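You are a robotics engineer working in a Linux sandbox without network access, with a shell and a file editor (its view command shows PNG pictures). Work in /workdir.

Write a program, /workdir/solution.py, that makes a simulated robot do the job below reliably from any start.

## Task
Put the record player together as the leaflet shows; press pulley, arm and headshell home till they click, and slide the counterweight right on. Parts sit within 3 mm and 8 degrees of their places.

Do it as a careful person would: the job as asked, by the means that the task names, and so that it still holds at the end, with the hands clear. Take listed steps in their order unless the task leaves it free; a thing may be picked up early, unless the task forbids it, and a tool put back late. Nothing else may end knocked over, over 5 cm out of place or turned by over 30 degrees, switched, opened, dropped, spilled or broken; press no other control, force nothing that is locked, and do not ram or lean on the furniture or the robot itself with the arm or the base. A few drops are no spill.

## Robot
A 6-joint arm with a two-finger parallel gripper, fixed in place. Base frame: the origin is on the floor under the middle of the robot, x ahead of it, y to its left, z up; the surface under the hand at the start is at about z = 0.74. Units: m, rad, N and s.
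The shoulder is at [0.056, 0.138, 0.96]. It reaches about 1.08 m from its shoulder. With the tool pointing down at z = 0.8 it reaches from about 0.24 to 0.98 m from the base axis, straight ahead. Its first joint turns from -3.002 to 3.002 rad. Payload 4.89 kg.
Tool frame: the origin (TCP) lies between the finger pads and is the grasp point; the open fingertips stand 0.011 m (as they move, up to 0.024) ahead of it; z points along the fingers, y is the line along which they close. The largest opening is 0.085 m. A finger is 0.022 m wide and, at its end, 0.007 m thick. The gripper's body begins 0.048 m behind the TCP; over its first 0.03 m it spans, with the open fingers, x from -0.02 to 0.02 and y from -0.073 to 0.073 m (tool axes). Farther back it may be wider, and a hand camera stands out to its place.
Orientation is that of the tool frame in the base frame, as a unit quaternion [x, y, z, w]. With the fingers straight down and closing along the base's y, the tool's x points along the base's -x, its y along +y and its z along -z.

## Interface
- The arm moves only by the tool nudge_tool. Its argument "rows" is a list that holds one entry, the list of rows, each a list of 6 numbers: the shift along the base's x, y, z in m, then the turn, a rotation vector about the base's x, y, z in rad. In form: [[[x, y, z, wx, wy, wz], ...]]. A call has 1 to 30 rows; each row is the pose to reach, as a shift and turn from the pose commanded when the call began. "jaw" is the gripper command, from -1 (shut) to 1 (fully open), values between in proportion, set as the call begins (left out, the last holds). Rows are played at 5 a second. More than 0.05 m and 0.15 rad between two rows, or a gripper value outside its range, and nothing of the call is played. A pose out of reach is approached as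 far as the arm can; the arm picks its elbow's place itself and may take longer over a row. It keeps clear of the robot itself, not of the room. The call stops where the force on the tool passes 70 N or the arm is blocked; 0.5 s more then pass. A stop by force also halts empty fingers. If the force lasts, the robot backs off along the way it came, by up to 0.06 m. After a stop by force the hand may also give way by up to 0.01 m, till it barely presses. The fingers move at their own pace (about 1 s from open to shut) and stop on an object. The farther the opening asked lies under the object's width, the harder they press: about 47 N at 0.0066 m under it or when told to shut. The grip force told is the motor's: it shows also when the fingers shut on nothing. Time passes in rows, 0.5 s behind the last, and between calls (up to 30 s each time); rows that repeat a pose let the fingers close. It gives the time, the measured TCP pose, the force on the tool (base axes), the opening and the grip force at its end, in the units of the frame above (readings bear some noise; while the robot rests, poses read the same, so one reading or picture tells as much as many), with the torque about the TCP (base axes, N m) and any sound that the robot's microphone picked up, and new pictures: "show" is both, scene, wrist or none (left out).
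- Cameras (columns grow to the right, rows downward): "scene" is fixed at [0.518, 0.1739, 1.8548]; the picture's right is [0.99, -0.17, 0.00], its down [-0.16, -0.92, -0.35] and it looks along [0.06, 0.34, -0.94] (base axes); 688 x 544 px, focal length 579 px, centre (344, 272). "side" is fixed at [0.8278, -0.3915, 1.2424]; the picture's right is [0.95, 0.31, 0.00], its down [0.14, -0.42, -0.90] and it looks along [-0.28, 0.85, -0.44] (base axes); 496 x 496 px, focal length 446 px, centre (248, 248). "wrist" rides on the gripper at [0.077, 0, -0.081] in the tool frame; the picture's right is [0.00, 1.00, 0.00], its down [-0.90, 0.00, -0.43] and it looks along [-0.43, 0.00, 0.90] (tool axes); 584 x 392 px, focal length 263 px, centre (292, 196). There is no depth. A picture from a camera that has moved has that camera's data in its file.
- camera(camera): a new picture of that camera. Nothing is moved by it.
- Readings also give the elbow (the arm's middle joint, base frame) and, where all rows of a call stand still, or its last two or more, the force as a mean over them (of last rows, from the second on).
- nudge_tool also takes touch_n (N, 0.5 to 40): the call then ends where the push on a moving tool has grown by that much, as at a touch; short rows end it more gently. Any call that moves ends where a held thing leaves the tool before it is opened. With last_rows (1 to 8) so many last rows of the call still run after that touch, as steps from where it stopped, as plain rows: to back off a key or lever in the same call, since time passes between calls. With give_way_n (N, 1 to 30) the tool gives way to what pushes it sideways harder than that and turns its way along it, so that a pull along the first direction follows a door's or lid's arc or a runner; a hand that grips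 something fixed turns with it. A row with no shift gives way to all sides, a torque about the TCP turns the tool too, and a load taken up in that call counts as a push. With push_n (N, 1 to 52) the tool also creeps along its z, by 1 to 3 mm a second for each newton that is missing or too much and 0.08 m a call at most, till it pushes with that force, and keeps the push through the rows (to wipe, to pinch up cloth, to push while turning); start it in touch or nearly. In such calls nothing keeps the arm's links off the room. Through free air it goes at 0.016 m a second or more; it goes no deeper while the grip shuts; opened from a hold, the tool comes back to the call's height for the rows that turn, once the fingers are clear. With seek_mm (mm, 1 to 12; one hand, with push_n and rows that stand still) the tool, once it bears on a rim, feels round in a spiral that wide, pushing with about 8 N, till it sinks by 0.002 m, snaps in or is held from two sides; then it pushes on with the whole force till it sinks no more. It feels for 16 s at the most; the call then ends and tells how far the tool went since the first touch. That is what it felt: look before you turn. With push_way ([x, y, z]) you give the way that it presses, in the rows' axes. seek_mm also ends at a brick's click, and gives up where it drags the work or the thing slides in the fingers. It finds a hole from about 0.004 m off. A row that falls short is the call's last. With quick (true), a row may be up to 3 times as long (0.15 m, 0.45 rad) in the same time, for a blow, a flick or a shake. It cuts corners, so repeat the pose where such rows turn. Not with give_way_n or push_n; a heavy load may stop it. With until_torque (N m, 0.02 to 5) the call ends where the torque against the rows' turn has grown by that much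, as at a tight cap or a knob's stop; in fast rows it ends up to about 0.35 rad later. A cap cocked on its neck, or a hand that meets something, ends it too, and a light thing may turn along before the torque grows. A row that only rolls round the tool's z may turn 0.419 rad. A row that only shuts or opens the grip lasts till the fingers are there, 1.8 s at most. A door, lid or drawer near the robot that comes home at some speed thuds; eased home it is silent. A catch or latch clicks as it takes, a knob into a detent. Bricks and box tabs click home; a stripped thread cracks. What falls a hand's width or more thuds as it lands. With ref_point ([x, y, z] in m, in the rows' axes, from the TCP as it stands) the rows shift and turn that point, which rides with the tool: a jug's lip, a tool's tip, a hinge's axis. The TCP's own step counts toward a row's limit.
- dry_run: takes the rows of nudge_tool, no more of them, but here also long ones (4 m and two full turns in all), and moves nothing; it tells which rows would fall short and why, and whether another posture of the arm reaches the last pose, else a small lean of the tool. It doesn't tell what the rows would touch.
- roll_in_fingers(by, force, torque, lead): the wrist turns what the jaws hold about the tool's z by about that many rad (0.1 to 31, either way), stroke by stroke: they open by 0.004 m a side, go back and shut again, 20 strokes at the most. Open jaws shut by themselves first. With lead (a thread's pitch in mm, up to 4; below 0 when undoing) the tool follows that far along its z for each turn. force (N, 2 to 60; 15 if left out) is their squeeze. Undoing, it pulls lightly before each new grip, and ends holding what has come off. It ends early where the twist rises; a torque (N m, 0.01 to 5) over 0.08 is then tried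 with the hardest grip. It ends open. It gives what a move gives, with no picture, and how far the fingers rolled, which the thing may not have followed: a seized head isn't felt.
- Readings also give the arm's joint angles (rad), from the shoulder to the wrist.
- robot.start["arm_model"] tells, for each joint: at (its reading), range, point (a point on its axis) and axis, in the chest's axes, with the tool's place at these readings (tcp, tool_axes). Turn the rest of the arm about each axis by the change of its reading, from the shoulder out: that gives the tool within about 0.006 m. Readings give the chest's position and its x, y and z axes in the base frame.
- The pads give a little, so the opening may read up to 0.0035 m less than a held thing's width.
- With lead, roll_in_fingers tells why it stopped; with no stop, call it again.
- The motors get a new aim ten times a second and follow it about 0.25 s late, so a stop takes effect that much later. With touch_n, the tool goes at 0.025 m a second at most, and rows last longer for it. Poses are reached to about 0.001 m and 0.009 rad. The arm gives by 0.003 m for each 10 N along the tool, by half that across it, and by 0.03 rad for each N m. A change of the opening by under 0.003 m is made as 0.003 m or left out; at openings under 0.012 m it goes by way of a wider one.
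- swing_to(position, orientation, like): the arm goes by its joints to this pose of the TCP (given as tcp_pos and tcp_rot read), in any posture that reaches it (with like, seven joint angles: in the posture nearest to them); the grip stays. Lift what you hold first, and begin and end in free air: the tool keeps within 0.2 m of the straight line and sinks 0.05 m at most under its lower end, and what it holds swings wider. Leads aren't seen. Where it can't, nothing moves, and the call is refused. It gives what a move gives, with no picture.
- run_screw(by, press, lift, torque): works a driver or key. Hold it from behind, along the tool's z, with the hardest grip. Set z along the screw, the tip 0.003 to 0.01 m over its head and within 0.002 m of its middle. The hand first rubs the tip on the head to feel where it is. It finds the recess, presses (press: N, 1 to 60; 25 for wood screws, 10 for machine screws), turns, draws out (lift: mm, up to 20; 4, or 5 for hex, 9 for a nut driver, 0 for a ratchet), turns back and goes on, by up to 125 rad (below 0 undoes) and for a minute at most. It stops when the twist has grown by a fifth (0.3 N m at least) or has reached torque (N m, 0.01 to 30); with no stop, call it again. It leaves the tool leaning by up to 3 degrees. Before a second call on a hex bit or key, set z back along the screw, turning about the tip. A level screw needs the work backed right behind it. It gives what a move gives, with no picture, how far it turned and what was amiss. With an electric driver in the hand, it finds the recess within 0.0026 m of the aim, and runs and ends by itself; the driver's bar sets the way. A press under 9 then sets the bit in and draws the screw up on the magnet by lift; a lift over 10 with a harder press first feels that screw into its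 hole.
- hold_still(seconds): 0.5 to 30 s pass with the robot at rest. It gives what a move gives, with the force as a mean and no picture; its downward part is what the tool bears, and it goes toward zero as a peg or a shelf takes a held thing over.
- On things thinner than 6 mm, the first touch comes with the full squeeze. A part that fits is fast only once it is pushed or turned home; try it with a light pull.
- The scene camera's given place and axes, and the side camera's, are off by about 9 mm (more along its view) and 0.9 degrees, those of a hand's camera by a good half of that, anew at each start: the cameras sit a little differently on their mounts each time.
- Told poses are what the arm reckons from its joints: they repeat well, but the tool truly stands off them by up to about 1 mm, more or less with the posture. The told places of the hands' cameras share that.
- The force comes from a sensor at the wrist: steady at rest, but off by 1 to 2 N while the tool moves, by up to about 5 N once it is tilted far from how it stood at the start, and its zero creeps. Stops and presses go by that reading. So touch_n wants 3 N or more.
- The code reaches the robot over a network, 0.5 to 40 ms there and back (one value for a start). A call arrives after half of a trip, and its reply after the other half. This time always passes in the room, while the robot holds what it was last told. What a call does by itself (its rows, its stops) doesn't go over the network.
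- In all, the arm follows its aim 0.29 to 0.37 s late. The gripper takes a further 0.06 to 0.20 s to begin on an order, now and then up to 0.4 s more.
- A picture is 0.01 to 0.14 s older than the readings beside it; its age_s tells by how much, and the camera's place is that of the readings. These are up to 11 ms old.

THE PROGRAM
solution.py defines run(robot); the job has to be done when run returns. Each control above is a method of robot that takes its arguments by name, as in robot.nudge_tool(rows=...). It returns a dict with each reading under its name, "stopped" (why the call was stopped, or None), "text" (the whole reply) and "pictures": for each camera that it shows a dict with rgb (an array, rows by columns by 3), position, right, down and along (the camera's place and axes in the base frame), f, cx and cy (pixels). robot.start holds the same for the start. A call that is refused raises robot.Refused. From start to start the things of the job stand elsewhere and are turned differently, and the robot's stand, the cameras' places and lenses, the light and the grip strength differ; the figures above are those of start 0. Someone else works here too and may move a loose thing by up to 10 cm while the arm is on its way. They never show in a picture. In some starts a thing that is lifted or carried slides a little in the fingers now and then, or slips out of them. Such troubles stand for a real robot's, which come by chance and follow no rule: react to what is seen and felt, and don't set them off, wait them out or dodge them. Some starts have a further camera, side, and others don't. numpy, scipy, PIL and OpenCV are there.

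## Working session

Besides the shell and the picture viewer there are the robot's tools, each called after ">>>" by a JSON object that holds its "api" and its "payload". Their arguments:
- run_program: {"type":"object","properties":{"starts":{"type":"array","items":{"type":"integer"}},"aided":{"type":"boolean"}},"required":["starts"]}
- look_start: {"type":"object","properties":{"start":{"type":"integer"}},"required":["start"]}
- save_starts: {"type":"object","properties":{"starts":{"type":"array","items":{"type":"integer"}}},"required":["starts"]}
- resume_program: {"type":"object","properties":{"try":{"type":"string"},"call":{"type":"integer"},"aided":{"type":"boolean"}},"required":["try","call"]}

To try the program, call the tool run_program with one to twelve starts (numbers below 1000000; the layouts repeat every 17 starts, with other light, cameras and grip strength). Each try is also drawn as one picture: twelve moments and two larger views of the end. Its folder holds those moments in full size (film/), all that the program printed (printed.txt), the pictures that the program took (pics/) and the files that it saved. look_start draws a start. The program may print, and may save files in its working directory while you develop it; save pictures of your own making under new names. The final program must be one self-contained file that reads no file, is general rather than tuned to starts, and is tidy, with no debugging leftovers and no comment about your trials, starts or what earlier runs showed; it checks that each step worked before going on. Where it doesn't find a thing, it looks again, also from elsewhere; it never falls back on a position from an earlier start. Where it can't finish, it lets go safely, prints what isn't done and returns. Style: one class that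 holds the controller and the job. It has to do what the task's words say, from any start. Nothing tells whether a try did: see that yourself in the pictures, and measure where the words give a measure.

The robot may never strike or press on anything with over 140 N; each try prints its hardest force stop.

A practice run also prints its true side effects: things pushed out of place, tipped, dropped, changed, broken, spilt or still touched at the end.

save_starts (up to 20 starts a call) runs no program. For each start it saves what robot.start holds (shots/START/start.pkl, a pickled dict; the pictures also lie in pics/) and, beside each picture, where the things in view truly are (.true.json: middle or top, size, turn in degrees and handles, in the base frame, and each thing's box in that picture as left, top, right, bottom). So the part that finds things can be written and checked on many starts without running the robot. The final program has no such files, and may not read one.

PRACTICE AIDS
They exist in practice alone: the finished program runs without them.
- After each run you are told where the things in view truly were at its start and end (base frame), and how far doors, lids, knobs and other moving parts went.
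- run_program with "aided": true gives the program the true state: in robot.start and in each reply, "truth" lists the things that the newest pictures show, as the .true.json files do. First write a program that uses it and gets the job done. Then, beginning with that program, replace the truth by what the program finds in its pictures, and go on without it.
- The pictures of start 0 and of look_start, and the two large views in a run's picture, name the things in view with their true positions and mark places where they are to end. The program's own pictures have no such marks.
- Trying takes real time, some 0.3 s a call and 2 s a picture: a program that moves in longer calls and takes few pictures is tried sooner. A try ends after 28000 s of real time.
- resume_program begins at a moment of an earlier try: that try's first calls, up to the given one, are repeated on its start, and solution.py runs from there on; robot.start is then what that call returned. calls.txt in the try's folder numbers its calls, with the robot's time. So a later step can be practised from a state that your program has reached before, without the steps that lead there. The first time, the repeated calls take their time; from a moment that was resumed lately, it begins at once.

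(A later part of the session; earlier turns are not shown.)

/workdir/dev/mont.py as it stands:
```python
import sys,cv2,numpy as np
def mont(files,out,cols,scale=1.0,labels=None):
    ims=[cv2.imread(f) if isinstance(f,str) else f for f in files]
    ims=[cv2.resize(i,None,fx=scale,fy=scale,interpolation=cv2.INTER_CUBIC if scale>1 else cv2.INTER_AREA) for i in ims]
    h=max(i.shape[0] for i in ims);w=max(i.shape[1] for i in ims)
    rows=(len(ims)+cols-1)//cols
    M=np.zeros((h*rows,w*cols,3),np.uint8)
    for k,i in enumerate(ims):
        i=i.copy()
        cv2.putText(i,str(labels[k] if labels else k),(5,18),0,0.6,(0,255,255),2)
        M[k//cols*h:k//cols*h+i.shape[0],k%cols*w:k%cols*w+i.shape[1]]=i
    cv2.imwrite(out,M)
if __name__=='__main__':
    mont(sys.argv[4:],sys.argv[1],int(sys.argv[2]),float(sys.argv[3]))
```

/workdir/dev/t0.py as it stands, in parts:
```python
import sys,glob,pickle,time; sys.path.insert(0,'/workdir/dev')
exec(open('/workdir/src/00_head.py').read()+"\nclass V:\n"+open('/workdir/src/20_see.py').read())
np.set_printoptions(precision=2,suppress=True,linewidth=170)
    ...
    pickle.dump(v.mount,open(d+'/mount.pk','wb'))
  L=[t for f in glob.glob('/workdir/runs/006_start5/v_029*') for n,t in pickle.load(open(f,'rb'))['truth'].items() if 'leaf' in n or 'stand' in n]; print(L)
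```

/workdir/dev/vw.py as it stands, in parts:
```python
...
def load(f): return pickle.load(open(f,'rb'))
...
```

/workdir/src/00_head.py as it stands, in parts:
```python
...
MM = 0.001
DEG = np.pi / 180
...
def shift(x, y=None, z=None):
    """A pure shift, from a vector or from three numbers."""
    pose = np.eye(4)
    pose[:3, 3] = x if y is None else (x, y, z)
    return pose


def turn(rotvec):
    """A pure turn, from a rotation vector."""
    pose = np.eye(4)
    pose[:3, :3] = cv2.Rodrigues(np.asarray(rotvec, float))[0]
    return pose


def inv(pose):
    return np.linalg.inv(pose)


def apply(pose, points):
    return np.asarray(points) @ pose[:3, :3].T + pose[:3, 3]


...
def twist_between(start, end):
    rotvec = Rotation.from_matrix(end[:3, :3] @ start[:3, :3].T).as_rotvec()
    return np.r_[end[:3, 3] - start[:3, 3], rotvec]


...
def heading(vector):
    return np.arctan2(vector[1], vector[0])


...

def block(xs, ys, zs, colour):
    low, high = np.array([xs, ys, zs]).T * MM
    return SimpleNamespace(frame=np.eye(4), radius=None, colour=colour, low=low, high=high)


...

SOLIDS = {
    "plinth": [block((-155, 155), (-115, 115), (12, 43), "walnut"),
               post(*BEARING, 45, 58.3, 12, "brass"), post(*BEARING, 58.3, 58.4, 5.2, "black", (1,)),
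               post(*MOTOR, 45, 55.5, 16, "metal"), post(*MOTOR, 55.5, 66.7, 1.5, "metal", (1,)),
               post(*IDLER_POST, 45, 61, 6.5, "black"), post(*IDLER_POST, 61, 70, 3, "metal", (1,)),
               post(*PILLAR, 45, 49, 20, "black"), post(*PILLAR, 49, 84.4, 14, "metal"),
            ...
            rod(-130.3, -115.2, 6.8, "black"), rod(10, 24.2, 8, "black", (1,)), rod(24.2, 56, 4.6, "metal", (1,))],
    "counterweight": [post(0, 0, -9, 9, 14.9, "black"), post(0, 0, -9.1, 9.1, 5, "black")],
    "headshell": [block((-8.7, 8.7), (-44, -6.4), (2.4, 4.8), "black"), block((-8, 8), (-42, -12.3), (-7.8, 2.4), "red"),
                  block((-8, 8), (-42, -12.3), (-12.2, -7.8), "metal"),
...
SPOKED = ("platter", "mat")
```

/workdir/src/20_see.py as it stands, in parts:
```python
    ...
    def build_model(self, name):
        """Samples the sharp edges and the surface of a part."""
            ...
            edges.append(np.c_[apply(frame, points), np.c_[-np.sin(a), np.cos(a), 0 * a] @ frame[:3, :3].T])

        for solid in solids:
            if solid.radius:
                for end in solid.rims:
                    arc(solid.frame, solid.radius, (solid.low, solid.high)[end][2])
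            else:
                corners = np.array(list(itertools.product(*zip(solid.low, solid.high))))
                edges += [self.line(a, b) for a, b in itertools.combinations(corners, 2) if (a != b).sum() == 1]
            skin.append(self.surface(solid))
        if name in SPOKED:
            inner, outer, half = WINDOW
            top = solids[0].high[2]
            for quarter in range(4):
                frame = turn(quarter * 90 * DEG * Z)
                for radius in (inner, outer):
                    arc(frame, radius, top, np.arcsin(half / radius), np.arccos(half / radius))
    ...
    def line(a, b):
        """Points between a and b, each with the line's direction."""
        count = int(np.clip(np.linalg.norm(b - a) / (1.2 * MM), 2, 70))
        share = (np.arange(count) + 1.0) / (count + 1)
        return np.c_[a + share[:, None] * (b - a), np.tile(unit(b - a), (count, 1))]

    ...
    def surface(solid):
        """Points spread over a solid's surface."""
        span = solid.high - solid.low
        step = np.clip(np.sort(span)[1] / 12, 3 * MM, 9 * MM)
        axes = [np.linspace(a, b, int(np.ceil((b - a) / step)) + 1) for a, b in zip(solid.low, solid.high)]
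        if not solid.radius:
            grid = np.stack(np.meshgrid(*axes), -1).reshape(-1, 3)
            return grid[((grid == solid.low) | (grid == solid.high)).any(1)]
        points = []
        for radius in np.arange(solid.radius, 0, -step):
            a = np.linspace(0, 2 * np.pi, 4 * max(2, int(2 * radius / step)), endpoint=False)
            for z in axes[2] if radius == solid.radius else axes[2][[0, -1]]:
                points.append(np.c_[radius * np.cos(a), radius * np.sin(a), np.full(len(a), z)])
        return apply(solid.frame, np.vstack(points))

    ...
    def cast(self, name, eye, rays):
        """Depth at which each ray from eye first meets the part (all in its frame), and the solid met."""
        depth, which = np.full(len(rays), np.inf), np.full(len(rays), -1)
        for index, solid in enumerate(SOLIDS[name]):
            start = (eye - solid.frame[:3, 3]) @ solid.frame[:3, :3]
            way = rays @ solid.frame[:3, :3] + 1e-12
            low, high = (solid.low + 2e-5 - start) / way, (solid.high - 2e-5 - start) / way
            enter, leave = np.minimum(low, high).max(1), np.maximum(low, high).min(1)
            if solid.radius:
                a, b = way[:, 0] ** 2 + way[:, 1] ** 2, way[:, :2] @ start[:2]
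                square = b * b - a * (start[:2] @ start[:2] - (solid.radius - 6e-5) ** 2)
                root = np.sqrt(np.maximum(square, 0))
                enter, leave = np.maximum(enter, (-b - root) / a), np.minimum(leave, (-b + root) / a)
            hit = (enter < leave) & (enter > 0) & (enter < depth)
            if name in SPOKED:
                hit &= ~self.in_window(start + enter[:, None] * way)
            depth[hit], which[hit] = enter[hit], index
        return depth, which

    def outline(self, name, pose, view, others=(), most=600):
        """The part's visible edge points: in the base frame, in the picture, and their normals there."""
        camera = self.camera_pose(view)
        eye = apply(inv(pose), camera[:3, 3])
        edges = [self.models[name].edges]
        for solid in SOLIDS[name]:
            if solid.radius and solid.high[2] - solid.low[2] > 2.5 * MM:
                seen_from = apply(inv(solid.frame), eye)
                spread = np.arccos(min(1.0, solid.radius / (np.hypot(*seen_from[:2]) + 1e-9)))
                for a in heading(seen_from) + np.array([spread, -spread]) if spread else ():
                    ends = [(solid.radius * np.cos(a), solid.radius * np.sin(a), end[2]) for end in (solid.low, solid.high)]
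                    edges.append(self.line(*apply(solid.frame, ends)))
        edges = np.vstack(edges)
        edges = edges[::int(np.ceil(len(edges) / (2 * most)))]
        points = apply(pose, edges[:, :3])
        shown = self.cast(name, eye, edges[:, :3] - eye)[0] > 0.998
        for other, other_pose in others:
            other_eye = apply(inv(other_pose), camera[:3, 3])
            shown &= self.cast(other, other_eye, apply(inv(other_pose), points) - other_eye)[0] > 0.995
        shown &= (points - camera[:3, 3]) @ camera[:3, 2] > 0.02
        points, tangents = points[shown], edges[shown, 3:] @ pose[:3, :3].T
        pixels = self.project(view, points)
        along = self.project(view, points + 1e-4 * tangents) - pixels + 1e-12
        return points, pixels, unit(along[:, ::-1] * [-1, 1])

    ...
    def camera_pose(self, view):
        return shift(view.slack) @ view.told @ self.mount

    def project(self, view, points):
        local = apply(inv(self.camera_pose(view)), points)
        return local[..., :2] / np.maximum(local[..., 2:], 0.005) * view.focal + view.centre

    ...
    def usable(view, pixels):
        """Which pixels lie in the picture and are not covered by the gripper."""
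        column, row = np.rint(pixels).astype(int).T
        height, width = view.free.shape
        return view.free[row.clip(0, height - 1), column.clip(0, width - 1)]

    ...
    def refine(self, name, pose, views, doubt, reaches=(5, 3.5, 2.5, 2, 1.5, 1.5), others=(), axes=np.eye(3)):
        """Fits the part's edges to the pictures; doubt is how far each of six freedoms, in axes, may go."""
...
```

View /workdir/dev/a.png

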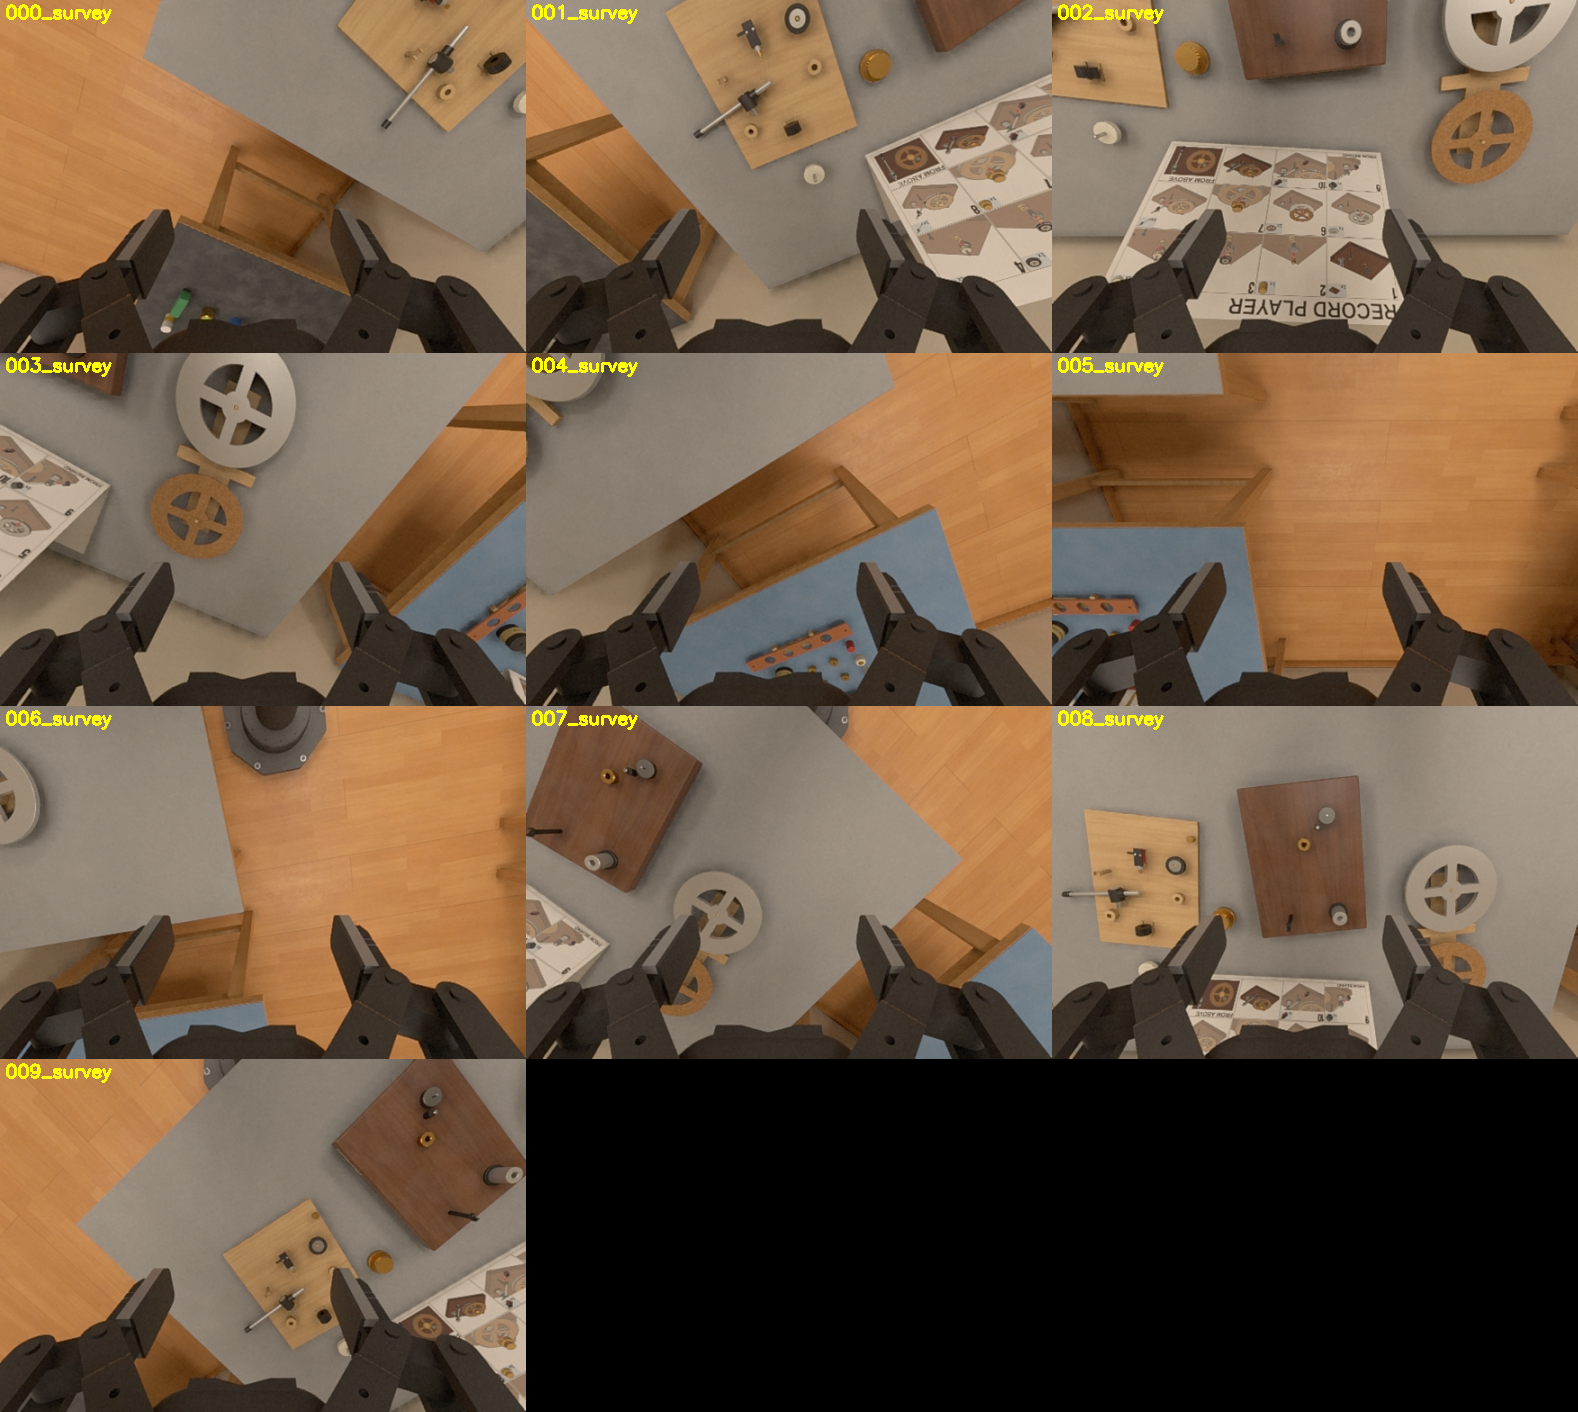

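```bash
cd /workdir && cat > dev/lib.py <<'E'
import sys,glob,pickle,time; sys.path.insert(0,'/workdir/dev')
import os
_src=open('/workdir/src/00_head.py').read()+"\n\nclass V:\n"+"\n".join(open(f).read() for f in sorted(glob.glob('/workdir/src/[1-8]*.py')))
open('/tmp/_src.py','w').write(_src)
exec(compile(_src,'/tmp/_src.py','exec'))
np.set_printoptions(precision=2,suppress=True,linewidth=170)
from mont import mont
FM=np.zeros((392,584),np.uint8)
cv2.fillPoly(FM,[np.array([(0,290),(110,280),(160,220),(210,220),(212,280),(180,355),(405,355),(365,280),(365,220),(420,220),(470,280),(584,290),(584,392),(0,392)])],1)
FM[:4]=1;FM[:,:4]=1;FM[:,-4:]=1
TN={'plinth':'walnut plinth','tray':'parts board','pulley':'motor pulley','idler':'idler wheel','hub':'spindle hub','platter':'spoked platter','mat':'cork mat','weight':'spindle weight','arm':'pickup arm','counterweight':'counterweight','headshell':'headshell','leaflet':'record player leaflet','stand':'peg stand'}
v=V.__new__(V); v.models={n:v.build_model(n) for n in SOLIDS}; v.mount=np.eye(4)
def mk(f):
    q=pickle.load(open(f,'rb')); T=shift(q['position']); T[:3,:3]=Rotation.from_matrix(np.array([q['right'],q['down'],q['along']]).T).as_matrix()
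    return SimpleNamespace(told=T,slack=np.zeros(3),focal=q['f'],centre=np.array([q['cx']-.5,q['cy']-.5]),image=cv2.GaussianBlur(q['rgb'].astype(np.float32),(0,0),.6),free=FM==0,q=q,name=f.split('/')[-1][6:-4])
def tpose(n,T):
    t=T.get(TN[n])
    if t is None: return
    c=np.array(t['centre']); Rr=turn(t['yaw']*DEG*Z)
    if n=='counterweight': return shift(c)@Rr@turn(-90*DEG*X)
    if n=='headshell': return shift(c)@Rr@shift(-.0065,.0172,.003)
    if t['tilt'] or n=='arm': return
    return shift(c[0],c[1],t['foot_top_z'][0])@Rr
def gam(im,g=.7): return ((np.clip(im[...,::-1],0,255)/255.)**g*255).astype(np.uint8)
def crop(w,c,r,size=260,items=(),vv=None):
    vv=vv or v
    u=vv.project(w,np.array(c)); d=np.linalg.norm(vv.camera_pose(w)[:3,3]-c); h=r*w.focal/d; k=size/2/h
    im=cv2.warpAffine(gam(w.image),np.array([[k,0,size/2-k*u[0]],[0,k,size/2-k*u[1]]]),(size,size),flags=cv2.INTER_CUBIC)
    for n,P in items:
        for a in (vv.outline(n,P,w)[1]-u)*k+size/2:
            if abs(a).max()<5000: cv2.circle(im,(int(a[0]*8),int(a[1]*8)),4,(0,255,0),-1,cv2.LINE_AA,3)
    return im
def loadrun(d):
    d='/workdir/runs/'+d.split('/')[-1]
    W=[mk(f) for f in sorted(glob.glob(d+'/v_*.pkl'))]
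    if os.path.exists(d+'/mount.pk'): v.mount=pickle.load(open(d+'/mount.pk','rb'))
    return W,W[-1].q['truth']
E
cat > dev/t2.py <<'E'
from lib import *
ims=[];lab=[]
for d,n,r in [('006_start5','pulley',.02),('006_start10','pulley',.02),('007_start54','pulley',.02),('007_start54','headshell',.04),('007_start54','counterweight',.035),('007_start54','idler',.04),('007_start127','headshell',.04),('007_start127','counterweight',.035),('007_start127','mat',.12)]:
    W,T=loadrun(d)
    for w in W:
        if w.name==TN[n].replace(' ','-'): ims.append(crop(w,T[TN[n]]['centre'],r)); lab.append(d[-3:]+n)
mont(ims,'/workdir/dev/a.png',6,1,lab)
E
cd dev && python3 t2.py && echo ok
```

```text
ok
```

View /workdir/dev/a.png

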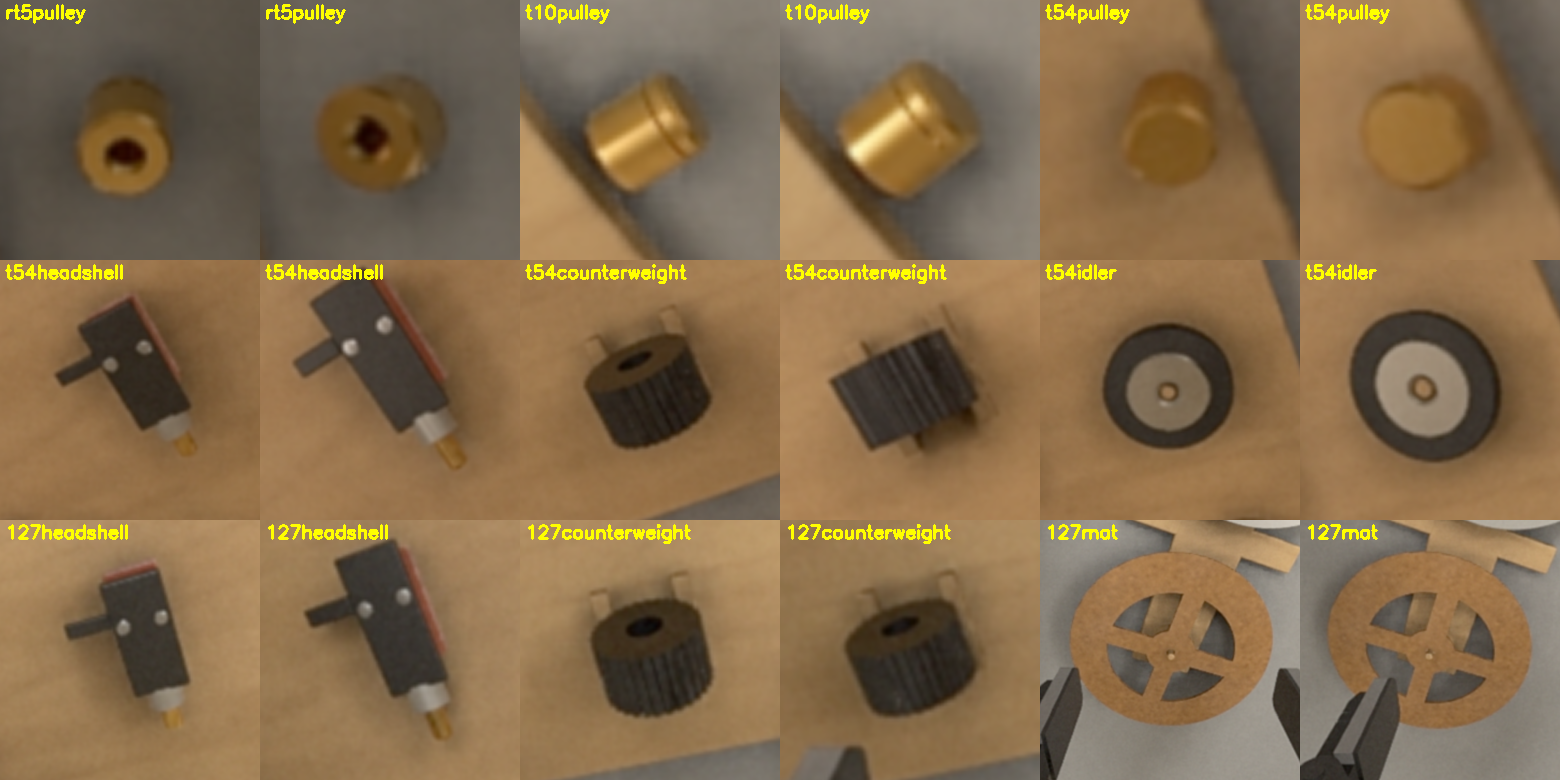

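```bash
cd /workdir && python3 - <<'E'
import re
s=open('src/00_head.py').read()
s=s.replace('''def block(xs, ys, zs, colour):
    low, high = np.array([xs, ys, zs]).T * MM
    return SimpleNamespace(frame=np.eye(4), radius=None, colour=colour, low=low, high=high)
''','''def block(xs, ys, zs, colour, lean=0):
    low, high = np.array([xs, ys, zs]).T * MM
    return SimpleNamespace(frame=turn(-lean * DEG * X), radius=None, colour=colour, low=low, high=high)
''')
s=s.replace('''SOLIDS = {
''','''SOLIDS = {
    "leaflet": [block((-210, 210), (0, 4), (0, 300), "paper", lean=30)],
''')
open('src/00_head.py','w').write(s)
s=open('src/20_see.py').read()
s=s.replace("edges += [self.line(a, b) for a, b in itertools.combinations(corners, 2) if (a != b).sum() == 1]","edges += [self.line(*apply(solid.frame, ends)) for ends in itertools.combinations(corners, 2)\n                          if np.not_equal(*ends).sum() == 1]")
s=s.replace("return grid[((grid == solid.low) | (grid == solid.high)).any(1)]","return apply(solid.frame, grid[((grid == solid.low) | (grid == solid.high)).any(1)])")
open('src/20_see.py','w').write(s)
E
cat > dev/t2.py <<'E'
from lib import *
ims=[];lab=[];S=[]
for d in sorted(glob.glob('/workdir/runs/00[67]_*')):
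    W,T=loadrun(d); P=tpose('leaflet',T)@shift(0,-.0965,0); W=[w for w in W if w.name=='survey']
    Q=v.refine('leaflet',P,W,[.01,.01,.005,.2,.001,.02],reaches=(15,10,6,4,3,2),axes=P[:3,:3])
    t=T[TN['leaflet']];c=t['centre']
    print(d[-8:],twist_between(np.eye(4),inv(P)@Q)*[1e3,1e3,1e3,57,57,57],'r %.2f az %.0f yaw %.0f'%(np.hypot(c[0]-.06,c[1]),heading([c[0]-.06,c[1]])/DEG,t['yaw']+90))
    w=max(W,key=lambda w:v.usable(w,v.outline('leaflet',Q,w)[1]).sum())
    ims.append(crop(w,apply(Q,[0,.05,.1]),.35,400,[('leaflet',Q)]))
mont(ims[4:10],'/workdir/dev/a.png',3,1)
E
cd dev && python3 t2.py
```

```text
6_start0 [ 2.93  5.01  5.52 11.1  -0.03  1.76] r 1.04 az 44 yaw 45
_start10 [-13.73  -1.06   5.53   0.57   0.    -0.34] r 1.06 az 51 yaw 45
_start11 [-0.96 -2.94  4.71 -0.26  0.   -0.03] r 0.95 az -9 yaw -1
6_start5 [ 1.32  7.26  7.46 -1.84  0.01  1.97] r 0.98 az 41 yaw 48
start109 [ 1.34  0.12  3.37  0.07  0.01 -0.32] r 0.99 az 41 yaw 41
start127 [-1.   -0.87  5.89 -0.11  0.03  0.35] r 1.09 az 46 yaw 44
_start18 [-1.69 -6.84  4.64 -0.28  0.03 -1.79] r 0.90 az -8 yaw 0
start184 [ 1.81 -1.81  6.27 -0.15  0.06  0.71] r 0.93 az -9 yaw 0
start202 [ 3.86 -9.91 -4.03  1.65  0.02 -2.07] r 0.90 az -1 yaw 2
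_start36 [-0.15 -0.57  5.4   0.23  0.01 -0.33] r 0.93 az -1 yaw -2
_start54 [-1.24 -1.32  4.2  -0.21 -0.02  0.49] r 0.92 az -5 yaw -4
_start72 [-0.05 -1.79  5.13  0.04 -0.02 -0.23] r 0.95 az -12 yaw 2
```

View /workdir/dev/a.png

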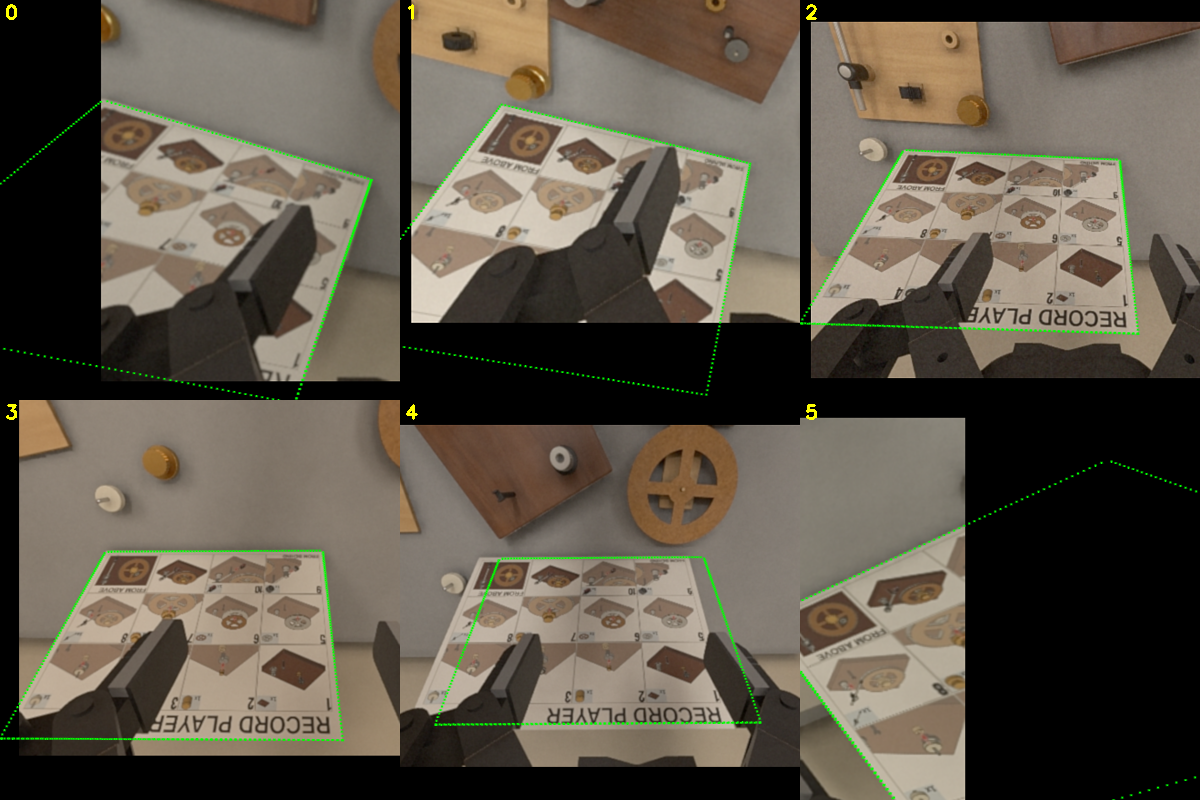

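```bash
cd /workdir && cat >> src/00_head.py <<'E'
ROUND = ("pulley", "idler", "hub", "weight", "counterweight")
# The leans about its own y, in degrees, in which a part can lie; the usual one comes first.
POSTURES = {"pulley": (0, 90, 180), "idler": (0, 20), "hub": (0, 45, 122), "weight": (0, 17, 105, 180),
            "counterweight": (90, 0), "arm": (90, -90, 0), "headshell": (0, 90, -90, 180)}

# Log of red over green, of green over blue, and of green, each less the table's; then their spreads.
PAINTS = {"table": (0, 0, -0.04, 0.025, 0.035, 0.2), "wood": (0.26, 0.44, -0.05, 0.045, 0.09, 0.3),
          "walnut": (0.37, 0.27, -0.77, 0.08, 0.11, 0.25), "cork": (0.38, 0.54, -0.34, 0.035, 0.06, 0.2),
          "brass": (0.34, 0.85, -0.4, 0.09, 0.19, 0.35), "cream": (0.03, 0.1, 0.34, 0.025, 0.035, 0.15),
          "metal": (0.04, 0.06, 0, 0.04, 0.06, 0.35), "black": (0.08, 0.12, -1.25, 0.12, 0.2, 0.35),
          "red": (0.97, 0.48, -1.2, 0.25, 0.15, 0.4)}
PAINT = {colour: index for index, colour in enumerate(PAINTS)}
E
sed -i 's/(0, 300), "paper", lean=30)/(0, 305), "cream", lean=30)/' src/00_head.py
cat > src/30_search.py <<'E'
    # ------------------------------------------------------------------ recognising

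    @staticmethod
    def tints(image):
        red, green, blue = cv2.split(np.log(image + 4))
        return np.dstack([red - green, green - blue, green])

    def balance(self, views):
        """Takes the commonest greyish tint in the pictures as the table's."""
        tints = np.vstack([self.tints(view.image)[view.free & (view.image[..., 1] > 35)] for view in views])
        counts, reds, greens = np.histogram2d(tints[:, 0], tints[:, 1], 120, [(-0.25, 0.3), (-0.25, 0.35)])
        row, column = np.unravel_index(cv2.GaussianBlur(counts, (0, 0), 2).argmax(), counts.shape)
        self.grey = np.float32([reds[row:row + 2].mean(), greens[column:column + 2].mean(), 0])

    def paints(self, view):
        """For each pixel, how likely each material is; the exposure is judged by the plain surfaces."""
        if view.paints is None:
            table = np.float32(list(PAINTS.values()))
            offsets = (self.tints(view.image) - self.grey)[:, :, None] - table[:, :3]
            misfit = np.square(offsets[..., :2] / table[:, 3:5]).sum(-1)
            plain = (misfit[..., :3] < 1.5) & view.free[..., None]
            levels = offsets[..., :3, 2][plain] if plain.sum() > 500 else offsets[..., 0, 2]
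            misfit += np.square((offsets[..., 2] - np.median(levels)) / table[:, 5])
            odds = (1 + misfit / 8) ** -5.5 / table[:, 3:].prod(1)
            view.paints = odds / (odds.sum(-1, keepdims=True) + 1) * view.free[..., None]
        return view.paints

    @staticmethod
    def grain(image):
        """Each pixel's edge direction as a doubled angle, with a length that nears 1 at a clear edge."""
        logs = np.log(image + 20)
        across, down = (cv2.Scharr(logs, cv2.CV_32F, *order) / 32 for order in ((1, 0), (0, 1)))
        doubled = np.dstack([(across ** 2 - down ** 2).sum(-1), 2 * (across * down).sum(-1)])
        return doubled / (np.linalg.norm(doubled, axis=-1, keepdims=True) + 0.03 ** 2)

    def overhead(self, views, height, pitch):
        """Materials and edges of all views, laid onto a level plane and averaged."""
        size = np.rint(np.diff(WORKSPACE).ravel() / pitch).astype(int)
        plane = np.array([[pitch, 0, WORKSPACE[0][0]], [0, pitch, WORKSPACE[1][0]], [0, 0, height], [0, 0, 1]])
        total, count = np.zeros((size[1], size[0], len(PAINTS) + 2), np.float32), np.zeros(size[::-1], np.float32)
        for view in views:
            lens = np.array([[view.focal, 0, view.centre[0]], [0, view.focal, view.centre[1]], [0, 0, 1]])
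            warp = lens @ (inv(self.camera_pose(view)) @ plane)[:3]

            def laid(image):
                image = cv2.GaussianBlur(image, (0, 0), max(0.3, pitch / (5 * MM)))
                return cv2.warpPerspective(image, warp, size, flags=cv2.INTER_LINEAR | cv2.WARP_INVERSE_MAP)

            column, row = np.arange(size[0]), np.arange(size[1])[:, None]
            eye = np.linalg.lstsq(plane[:2, :2], self.camera_pose(view)[:2, 3] - plane[:2, 2], rcond=None)[0]
            weight = cv2.erode(laid(np.float32(view.free)), np.ones((3, 3))) > 0.99
            weight = weight * (warp[2, 0] * column + warp[2, 1] * row + warp[2, 2] > 0)
            weight = np.float32(weight * np.exp(-(np.hypot(column - eye[0], row - eye[1]) * pitch / 0.3) ** 2))
            total += np.dstack([laid(self.paints(view)), self.grain(laid(view.image))]) * weight[..., None]
            count += weight
        return total / (count[..., None] + 0.01)

    def proposals(self, name, views, most):
        """The poses at which the part, seen from above in its usual posture, fits best."""
        model = self.models[name]
        pitch = np.clip(model.size / 60, 2.5 * MM, 8 * MM)
        half = int(model.size * 0.6 / pitch) + 5
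        grid = np.mgrid[-half:half + 1, -half:half + 1][::-1].reshape(2, -1).T * pitch
        planes, best, poses = {}, -1, []
        for index, rotation in enumerate(self.orientations(name, 1, 3 * pitch)):
            pose = rotation @ shift(-model.middle)
            pose[2, 3] += TABLE + PERCH.get(name, 0) - apply(pose, model.skin)[:, 2].min()
            depth, which = self.cast(name, apply(inv(pose), 100 * Z), np.c_[grid, np.full(len(grid), -100 + TABLE)] @ pose[:3, :3])
            inside, shape = which >= 0, (2 * half + 1,) * 2
            heights = np.where(inside, 100 - depth * (100 - TABLE), 0)
            heights = np.median(heights[inside]) + 0.05 * np.rint((heights - np.median(heights[inside])) / 0.05)
            around = cv2.dilate(np.uint8(inside).reshape(shape), np.ones((9, 9))).ravel().astype(bool) & ~inside
            rims = self.grain(cv2.GaussianBlur(np.float32(which + 1).reshape(shape) * 100, (0, 0), 0.7)[..., None].repeat(3, 2))
            paints = np.array([PAINT[solid.colour] for solid in SOLIDS[name]])[which]
            score = 0
            for height in np.unique(heights[inside]):
                level = round(height, 2)
                if level not in planes:
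                    planes[level] = self.overhead(views, level, pitch)
                here = inside & (heights == height)
                for paint in np.unique(paints[here]):
                    score = score + 0
            poses.append(pose)
        return poses
E
cd dev && python3 - <<'E'
from lib import *
W,T=loadrun('007_start202')
for w in W[::5]: print(w.name,w.q['truth'].get(TN['leaflet'],{}).get('centre'))
E
cat /workdir/runs/007_start202/printed.txt | tail -5
```

```text
survey [0.95, -0.061, 0.873]
survey [0.95, -0.061, 0.873]
cal [0.95, -0.061, 0.873]
cal [0.95, -0.061, 0.873]
motor-pulley [0.95, -0.061, 0.873]
headshell [0.95, -0.061, 0.873]
spindle-hub [0.95, -0.06, 0.873]
```

```bash
cd /workdir && cat >> src/00_head.py <<'E'
PAINT["print"] = len(PAINTS)
# The table's height, the ranges of x and y that are searched, and the least likeness of a part that is believed.
TABLE, WORKSPACE, LIKENESS = 0.74, ((-0.3, 1.25), (-1.0, 1.15)), 0.55
# The height of the peg stand under platter and mat.
STAND = 0.03
E
sed -i 's/(0, 305), "cream", lean=30)/(0, 305), "print", lean=30)/' src/00_head.py
cat > src/30_search.py <<'E'
    # ------------------------------------------------------------------ recognising

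    @staticmethod
    def tints(image):
        red, green, blue = cv2.split(np.log(image + 4))
        return np.dstack([red - green, green - blue, green])

    def balance(self, views):
        """Takes the commonest greyish tint in the pictures as the table's."""
        tints = np.vstack([self.tints(view.image)[view.free & (view.image[..., 1] > 35)] for view in views])
        counts, reds, greens = np.histogram2d(tints[:, 0], tints[:, 1], 120, [(-0.25, 0.3), (-0.25, 0.35)])
        row, column = np.unravel_index(cv2.GaussianBlur(counts, (0, 0), 2).argmax(), counts.shape)
        self.grey = np.float32([reds[row:row + 2].mean(), greens[column:column + 2].mean(), 0])

    @staticmethod
    def grain(image):
        """Each pixel's edge direction as a doubled angle, with a length that nears 1 at a clear edge."""
        logs = np.atleast_3d(np.log(image + 20))
        across, down = (np.atleast_3d(cv2.Scharr(logs, cv2.CV_32F, *order)) / 32 for order in ((1, 0), (0, 1)))
        doubled = np.dstack([(across ** 2 - down ** 2).sum(-1), 2 * (across * down).sum(-1)])
        return doubled / (np.linalg.norm(doubled, axis=-1, keepdims=True) + 0.035 ** 2)

    def interpret(self, view):
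        """Adds to a view its edges and, for each pixel, how likely each material is."""
        if hasattr(view, "paints"):
            return
        table = np.float32(list(PAINTS.values()))
        offsets = (self.tints(view.image) - self.grey)[:, :, None] - table[:, :3]
        misfit = np.square(offsets[..., 0] / table[:, 3]) + np.square(offsets[..., 1] / table[:, 4])
        plain = (misfit[..., :3] < 1.5) & view.free[..., None]
        exposure = np.median(offsets[..., :3, 2][plain] if plain.sum() > 500 else offsets[..., 0, 2])
        misfit += np.square((offsets[..., 2] - exposure) / table[:, 5])
        odds = (1 + misfit / 9) ** -6 / table[:, 3:].prod(1)
        odds /= odds.sum(-1, keepdims=True) + 0.5
        odds[..., PAINT["metal"]] += odds[..., PAINT["cream"]] + odds[..., PAINT["table"]]
        grain = self.grain(view.image)
        busy = np.minimum(1, 2.5 * cv2.GaussianBlur(np.linalg.norm(grain, axis=-1) ** 2 * view.free, (0, 0), 6))
        view.paints = np.dstack([odds, busy]) * view.free[..., None]
        view.edges = np.dstack([grain, np.ones_like(busy)]) * view.free[..., None]

    def overhead(self, views, height, pitch):
        """Materials and edges of all views, laid onto a level plane and averaged."""
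        xs, ys = (np.arange(*span, pitch, dtype=np.float32) for span in WORKSPACE)
        total, count = np.zeros((len(ys), len(xs), len(PAINT) + 2), np.float32), np.zeros((len(ys), len(xs), 1), np.float32)
        for view in views:
            self.interpret(view)
            eye = self.camera_pose(view)[:3, 3]
            columns, rows = np.flatnonzero(abs(xs - eye[0]) < 0.55), np.flatnonzero(abs(ys - eye[1]) < 0.55)
            patch = slice(rows[0], rows[-1] + 1), slice(columns[0], columns[-1] + 1)
            points = np.stack(np.meshgrid(xs[columns], ys[rows], [height]), -1)[:, :, 0]
            pixels = np.float32(self.project(view, points))
            paints, image, free = (cv2.remap(cv2.GaussianBlur(layer, (0, 0), pitch / (5 * MM)), pixels, None, cv2.INTER_LINEAR)
                                   for layer in (view.paints, view.image, np.float32(view.free)))
            weight = (cv2.erode(free, np.ones((3, 3))) > 0.99) * np.exp(-np.square((points - eye)[..., :2] / 0.3).sum(-1))
            total[patch] += np.dstack([paints, self.grain(image)]) * np.float32(weight[..., None])
            count[patch] += weight[..., None]
        return total / (count + 0.005)

    def from_above(self, name, pose, pitch):
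        """Weights for the overhead maps that favour this part, in this pose, on a plain background."""
        half = int(self.models[name].size / 2 / pitch) + 6
        grid = np.mgrid[-half:half + 1, -half:half + 1][::-1].reshape(2, -1).T * pitch
        eye = apply(pose, self.models[name].middle) + 100 * Z
        which = self.cast(name, apply(inv(pose), eye), np.c_[grid, np.full(len(grid), -100)] @ pose[:3, :3])[1]
        which = which.reshape(2 * half + 1, -1)
        inside = np.uint8(which >= 0)
        around = cv2.dilate(inside, np.ones((9, 9))) - cv2.dilate(inside, np.ones((3, 3)))
        weights = np.eye(len(PAINT))[[PAINT[solid.colour] for solid in SOLIDS[name]]][which] * inside[..., None]
        weights[..., PAINT["metal"]] *= 0.3
        weights /= weights.sum()
        ground = -0.5 * weights.sum((0, 1))
        ground[PAINT["metal"]] = 0
        ground[:1 if self.models[name].size > 0.22 else 3] += 0.5
        rims = self.grain(cv2.GaussianBlur(np.float32(which + 1) * 100, (0, 0), 0.6))
        return np.float32(np.dstack([weights + ground * around[..., None] / around.sum(),
                                     rims / np.linalg.norm(rims, axis=-1).sum()]))

    def orientations(self, name, leans, step):
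        """The part at each lean, turned about the vertical in steps that move its ends by about step."""
        span = 90 if name in SPOKED else 360
        for lean in leans:
            count = 1 if name in ROUND and lean % 180 == 0 else int(span * DEG * self.models[name].size / 2 / step)
            for yaw in np.arange(count) * span / count:
                yield turn(yaw * DEG * Z) @ turn(lean * DEG * Y) @ shift(-self.models[name].middle)

    def rested(self, name, pose):
        """The pose raised or lowered until the part lies on the table or on one of the large things."""
        points = apply(pose, self.models[name].skin)
        ground = np.full(len(points), TABLE)
        for other in ("tray", "plinth", "platter", "mat"):
            if other in self.poses and self.models[other].size > self.models[name].size + 0.03:
                slab, local = SOLIDS[other][0], apply(inv(self.poses[other]), points)[:, :2]
                over = np.hypot(*local.T) < slab.radius if slab.radius else (abs(local) < slab.high[:2]).all(1)
                ground[over] = np.maximum(ground[over], self.poses[other][2, 3] + slab.high[2] + (2 * MM if other == "plinth" else 0))
        return shift((ground - points[:, 2]).max() * Z) @ pose

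    def proposals(self, name, views, most):
        """The places at which the part, seen from above in its usual posture, fits best."""
        model = self.models[name]
        pitch = np.clip(model.size / 55, 2.5 * MM, 8 * MM)
        poses = list(self.orientations(name, POSTURES.get(name, (0,))[:1], 3.5 * pitch))
        top = np.percentile(apply(poses[0], model.skin)[:, 2] - apply(poses[0], model.skin)[:, 2].min(), 65)
        height = TABLE + (STAND if name in SPOKED else 0 if model.size > 0.22 else 0.007) + min(top, 0.06)
        maps = cv2.split(self.overhead(views, height, pitch))
        best, choice = np.full(maps[0].shape, -1.0), np.zeros(maps[0].shape, int)
        for index, pose in enumerate(poses):
            score = sum(cv2.filter2D(layer, -1, weights) for layer, weights in zip(maps, cv2.split(self.from_above(name, pose, pitch)))
                        if abs(weights).sum() > 0.03)
            choice[score > best], best = index, np.maximum(score, best)
        found = []
        while len(found) < most and best.max() > 0:
            row, column = np.unravel_index(best.argmax(), best.shape)
            place = np.array([WORKSPACE[0][0] + column * pitch, WORKSPACE[1][0] + row * pitch, height])
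            if not self.taken(place, name):
                found.append(self.rested(name, shift(place) @ poses[choice[row, column]]))
            cv2.circle(best, (int(column), int(row)), int(max(0.02, model.size / 4) / pitch), -1, -1)
        return found

    def taken(self, place, name):
        """Whether the place lies in, or right under, something that is known and that nothing lies on."""
        for other, pose in self.poses.items():
            if other != name:
                which = self.cast(other, apply(inv(pose), place + Z), [-Z @ pose[:3, :3]])[1][0]
                if which >= (other in ("plinth", "tray") + SPOKED and self.models[name].size < 0.22):
                    return True
        return False

    def likeness(self, name, pose, views, shifts=np.zeros((1, 3)), others=()):
        """How well edges and colours agree with the part at the pose, for each of some small shifts."""
        model = self.models[name]
        middle = apply(pose, model.middle)
        skin = model.middle + 0.92 * (model.skin - model.middle)[np.linspace(0, len(model.skin) - 1, 90).astype(int)]
        stride = int(np.ceil(len(model.edges) / 200))
        edge_sum = edge_count = paint_sum = paint_count = shown = 1e-6
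        for view in views:
            self.interpret(view)
            slides = (self.project(view, middle + shifts) - self.project(view, middle))[:, None]
            _, pixels, normals = self.outline(name, pose, view, others, stride)
            eye = apply(inv(pose), self.camera_pose(view)[:3, 3])
            which = self.cast(name, eye, skin - eye)[1]
            if not len(pixels) or (which < 0).all():
                continue
            edges = cv2.remap(view.edges, np.float32(pixels + slides), None, cv2.INTER_LINEAR)
            edge_sum += edges[..., 0] @ (normals[:, 0] ** 2 - normals[:, 1] ** 2) + edges[..., 1] @ (2 * normals.prod(1))
            edge_count += edges[..., 2].sum(1) + edges[..., 2].mean(1) * len(model.edges) / stride / 2
            column, row = np.moveaxis(np.rint(self.project(view, apply(pose, skin[which >= 0])) + slides).astype(int), -1, 0)
            row, column = row.clip(0, view.free.shape[0] - 1), column.clip(0, view.free.shape[1] - 1)
            paints = np.array([PAINT[solid.colour] for solid in SOLIDS[name]])[which[which >= 0]]
            weights = np.where(paints == PAINT["metal"], 0.3, 1.0)
            paint_sum += view.paints[row, column, paints] @ weights
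            paint_count += view.free[row, column] @ weights
            shown += edges[..., 2].mean(1)
        return (1.2 * edge_sum / edge_count + 0.4 * paint_sum / paint_count) * np.minimum(1, shown / 1.2)

    def match(self, name, guesses, views, reach):
        """The best fit of the part near any of the guessed poses, and its likeness."""
        step = max(reach / 10, 1.5 * MM)
        shifts = np.mgrid[-reach:reach + 1e-6:step, -reach:reach + 1e-6:step, 0:1].reshape(3, -1).T
        ranked = []
        for guess in guesses:
            scores = self.likeness(name, guess, views, shifts)
            ranked.append((scores.max(), shift(shifts[scores.argmax()]) @ guess))
        ranked.sort(key=lambda entry: -entry[0])
        lean = 0.15 if name in POSTURES else 0.005
        fits = [self.refine(name, pose, views, [0.005, 0.005, 0.005, lean, lean, 0.15], (4, 3, 2, 1.5, 1.5)) for _, pose in ranked[:5]]
        return max(((pose, self.likeness(name, pose, views)[0]) for pose in fits), key=lambda entry: entry[1])
E
python3 - <<'E'
s=open('/workdir/src/20_see.py').read()
s=s.replace("others=(), most=600):","others=(), stride=1):").replace("edges = edges[::int(np.ceil(len(edges) / (2 * most)))]","edges = edges[::stride]")
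s=s.replace("        edges = np.vstack(edges)\n        edges = edges[::stride]\n","        edges = np.vstack(edges)[::stride]\n")
s=s.replace("way = rays @ solid.frame[:3, :3] + 1e-12","way = np.asarray(rays) @ solid.frame[:3, :3] + 1e-12")
open('/workdir/src/20_see.py','w').write(s)
E
cat > dev/t3.py <<'E'
from lib import *
ORDER=['plinth','tray','leaflet','platter','mat','weight','hub','idler','arm','counterweight','headshell','pulley']
for d in sorted(glob.glob('/workdir/runs/00[67]_*'))[int(sys.argv[1]):int(sys.argv[2])]:
    W,T=loadrun(d); S=[w for w in W if w.name=='survey']; T={**T,**S[-1].q['truth']}; v.poses={}; v.balance(S); out=d[-8:]+' '+str(v.grey[:2])
    t0=time.time()
    for n in ORDER:
        P=v.proposals(n,S,8); c=np.array(T[TN[n]]['centre']); sz=v.models[n].size
        e=[np.linalg.norm((apply(p,v.models[n].middle)-c)[:2]) for p in P]
        k=[i for i,x in enumerate(e) if x<max(.025,sz*.2)]
        out+=' %s:%s'%(n[:4],'%d(%.0f)'%(k[0],e[k[0]]*1000) if k else 'X')
        if k: v.poses[n]=P[k[0]]
    print(out,'%.0fs'%(time.time()-t0),flush=True)
E
cd dev; export OMP_NUM_THREADS=1 OPENBLAS_NUM_THREADS=1; python3 t3.py 0 6 & python3 t3.py 6 12; wait
```

```text
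6_start0 [0.06 0.12] plin:0(6) tray:0(2) leaf:6(76) plat:X mat:0(4) weig:0(5) hub:X idle:0(3) arm:X coun:0(2) head:0(1) pull:0(0) 12s
_start18 [0.09 0.1 ] plin:0(4) tray:0(5) leaf:1(45) plat:0(3) mat:0(1) weig:0(4) hub:0(4) idle:0(2) arm:1(9) coun:0(1) head:0(1) pull:0(2) 14s
_start10 [0.08 0.12] plin:0(6) tray:0(4) leaf:X plat:0(2) mat:0(4) weig:0(8) hub:0(1) idle:0(1) arm:0(18) coun:0(2) head:0(1) pull:1(1) 12s
start184 [0.11 0.14] plin:0(4) tray:0(5) leaf:1(51) plat:0(2) mat:0(2) weig:0(2) hub:0(3) idle:0(1) arm:0(19) coun:0(2) head:0(2) pull:1(3) 14s
_start11 [0.05 0.12] plin:0(3) tray:0(7) leaf:2(62) plat:0(5) mat:0(1) weig:0(5) hub:0(2) idle:0(2) arm:X coun:0(3) head:0(2) pull:0(2) 12s
start202 [0.08 0.09] plin:0(3) tray:0(4) leaf:1(47) plat:0(4) mat:0(2) weig:0(4) hub:0(6) idle:0(0) arm:0(13) coun:0(2) head:0(1) pull:2(1) 13s
6_start5 [0.09 0.15] plin:0(1) tray:0(3) leaf:2(60) plat:0(1) mat:3(5) weig:0(11) hub:0(2) idle:0(2) arm:X coun:0(5) head:0(2) pull:0(1) 12s
_start36 [0.05 0.13] plin:0(5) tray:0(4) leaf:1(47) plat:0(1) mat:0(4) weig:0(2) hub:0(4) idle:0(2) arm:0(16) coun:0(4) head:0(1) pull:1(1) 13s
start109 [0.05 0.1 ] plin:0(7) tray:0(2) leaf:1(55) plat:0(4) mat:0(1) weig:0(7) hub:0(1) idle:0(3) arm:0(20) coun:0(2) head:0(1) pull:1(1) 14s
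_start54 [0.11 0.15] plin:0(4) tray:0(5) leaf:1(49) plat:0(4) mat:0(4) weig:0(4) hub:0(5) idle:0(1) arm:0(19) coun:0(2) head:0(2) pull:0(1) 14s
start127 [0.04 0.08] plin:0(4) tray:0(3) leaf:1(70) plat:0(1) mat:0(1) weig:0(2) hub:0(2) idle:0(4) arm:0(17) coun:0(1) head:0(1) pull:0(1) 14s
_start72 [0.05 0.12] plin:0(7) tray:0(4) leaf:1(47) plat:0(1) mat:0(1) weig:0(6) hub:0(1) idle:0(2) arm:0(18) coun:0(2) head:0(1) pull:2(1) 14s
```

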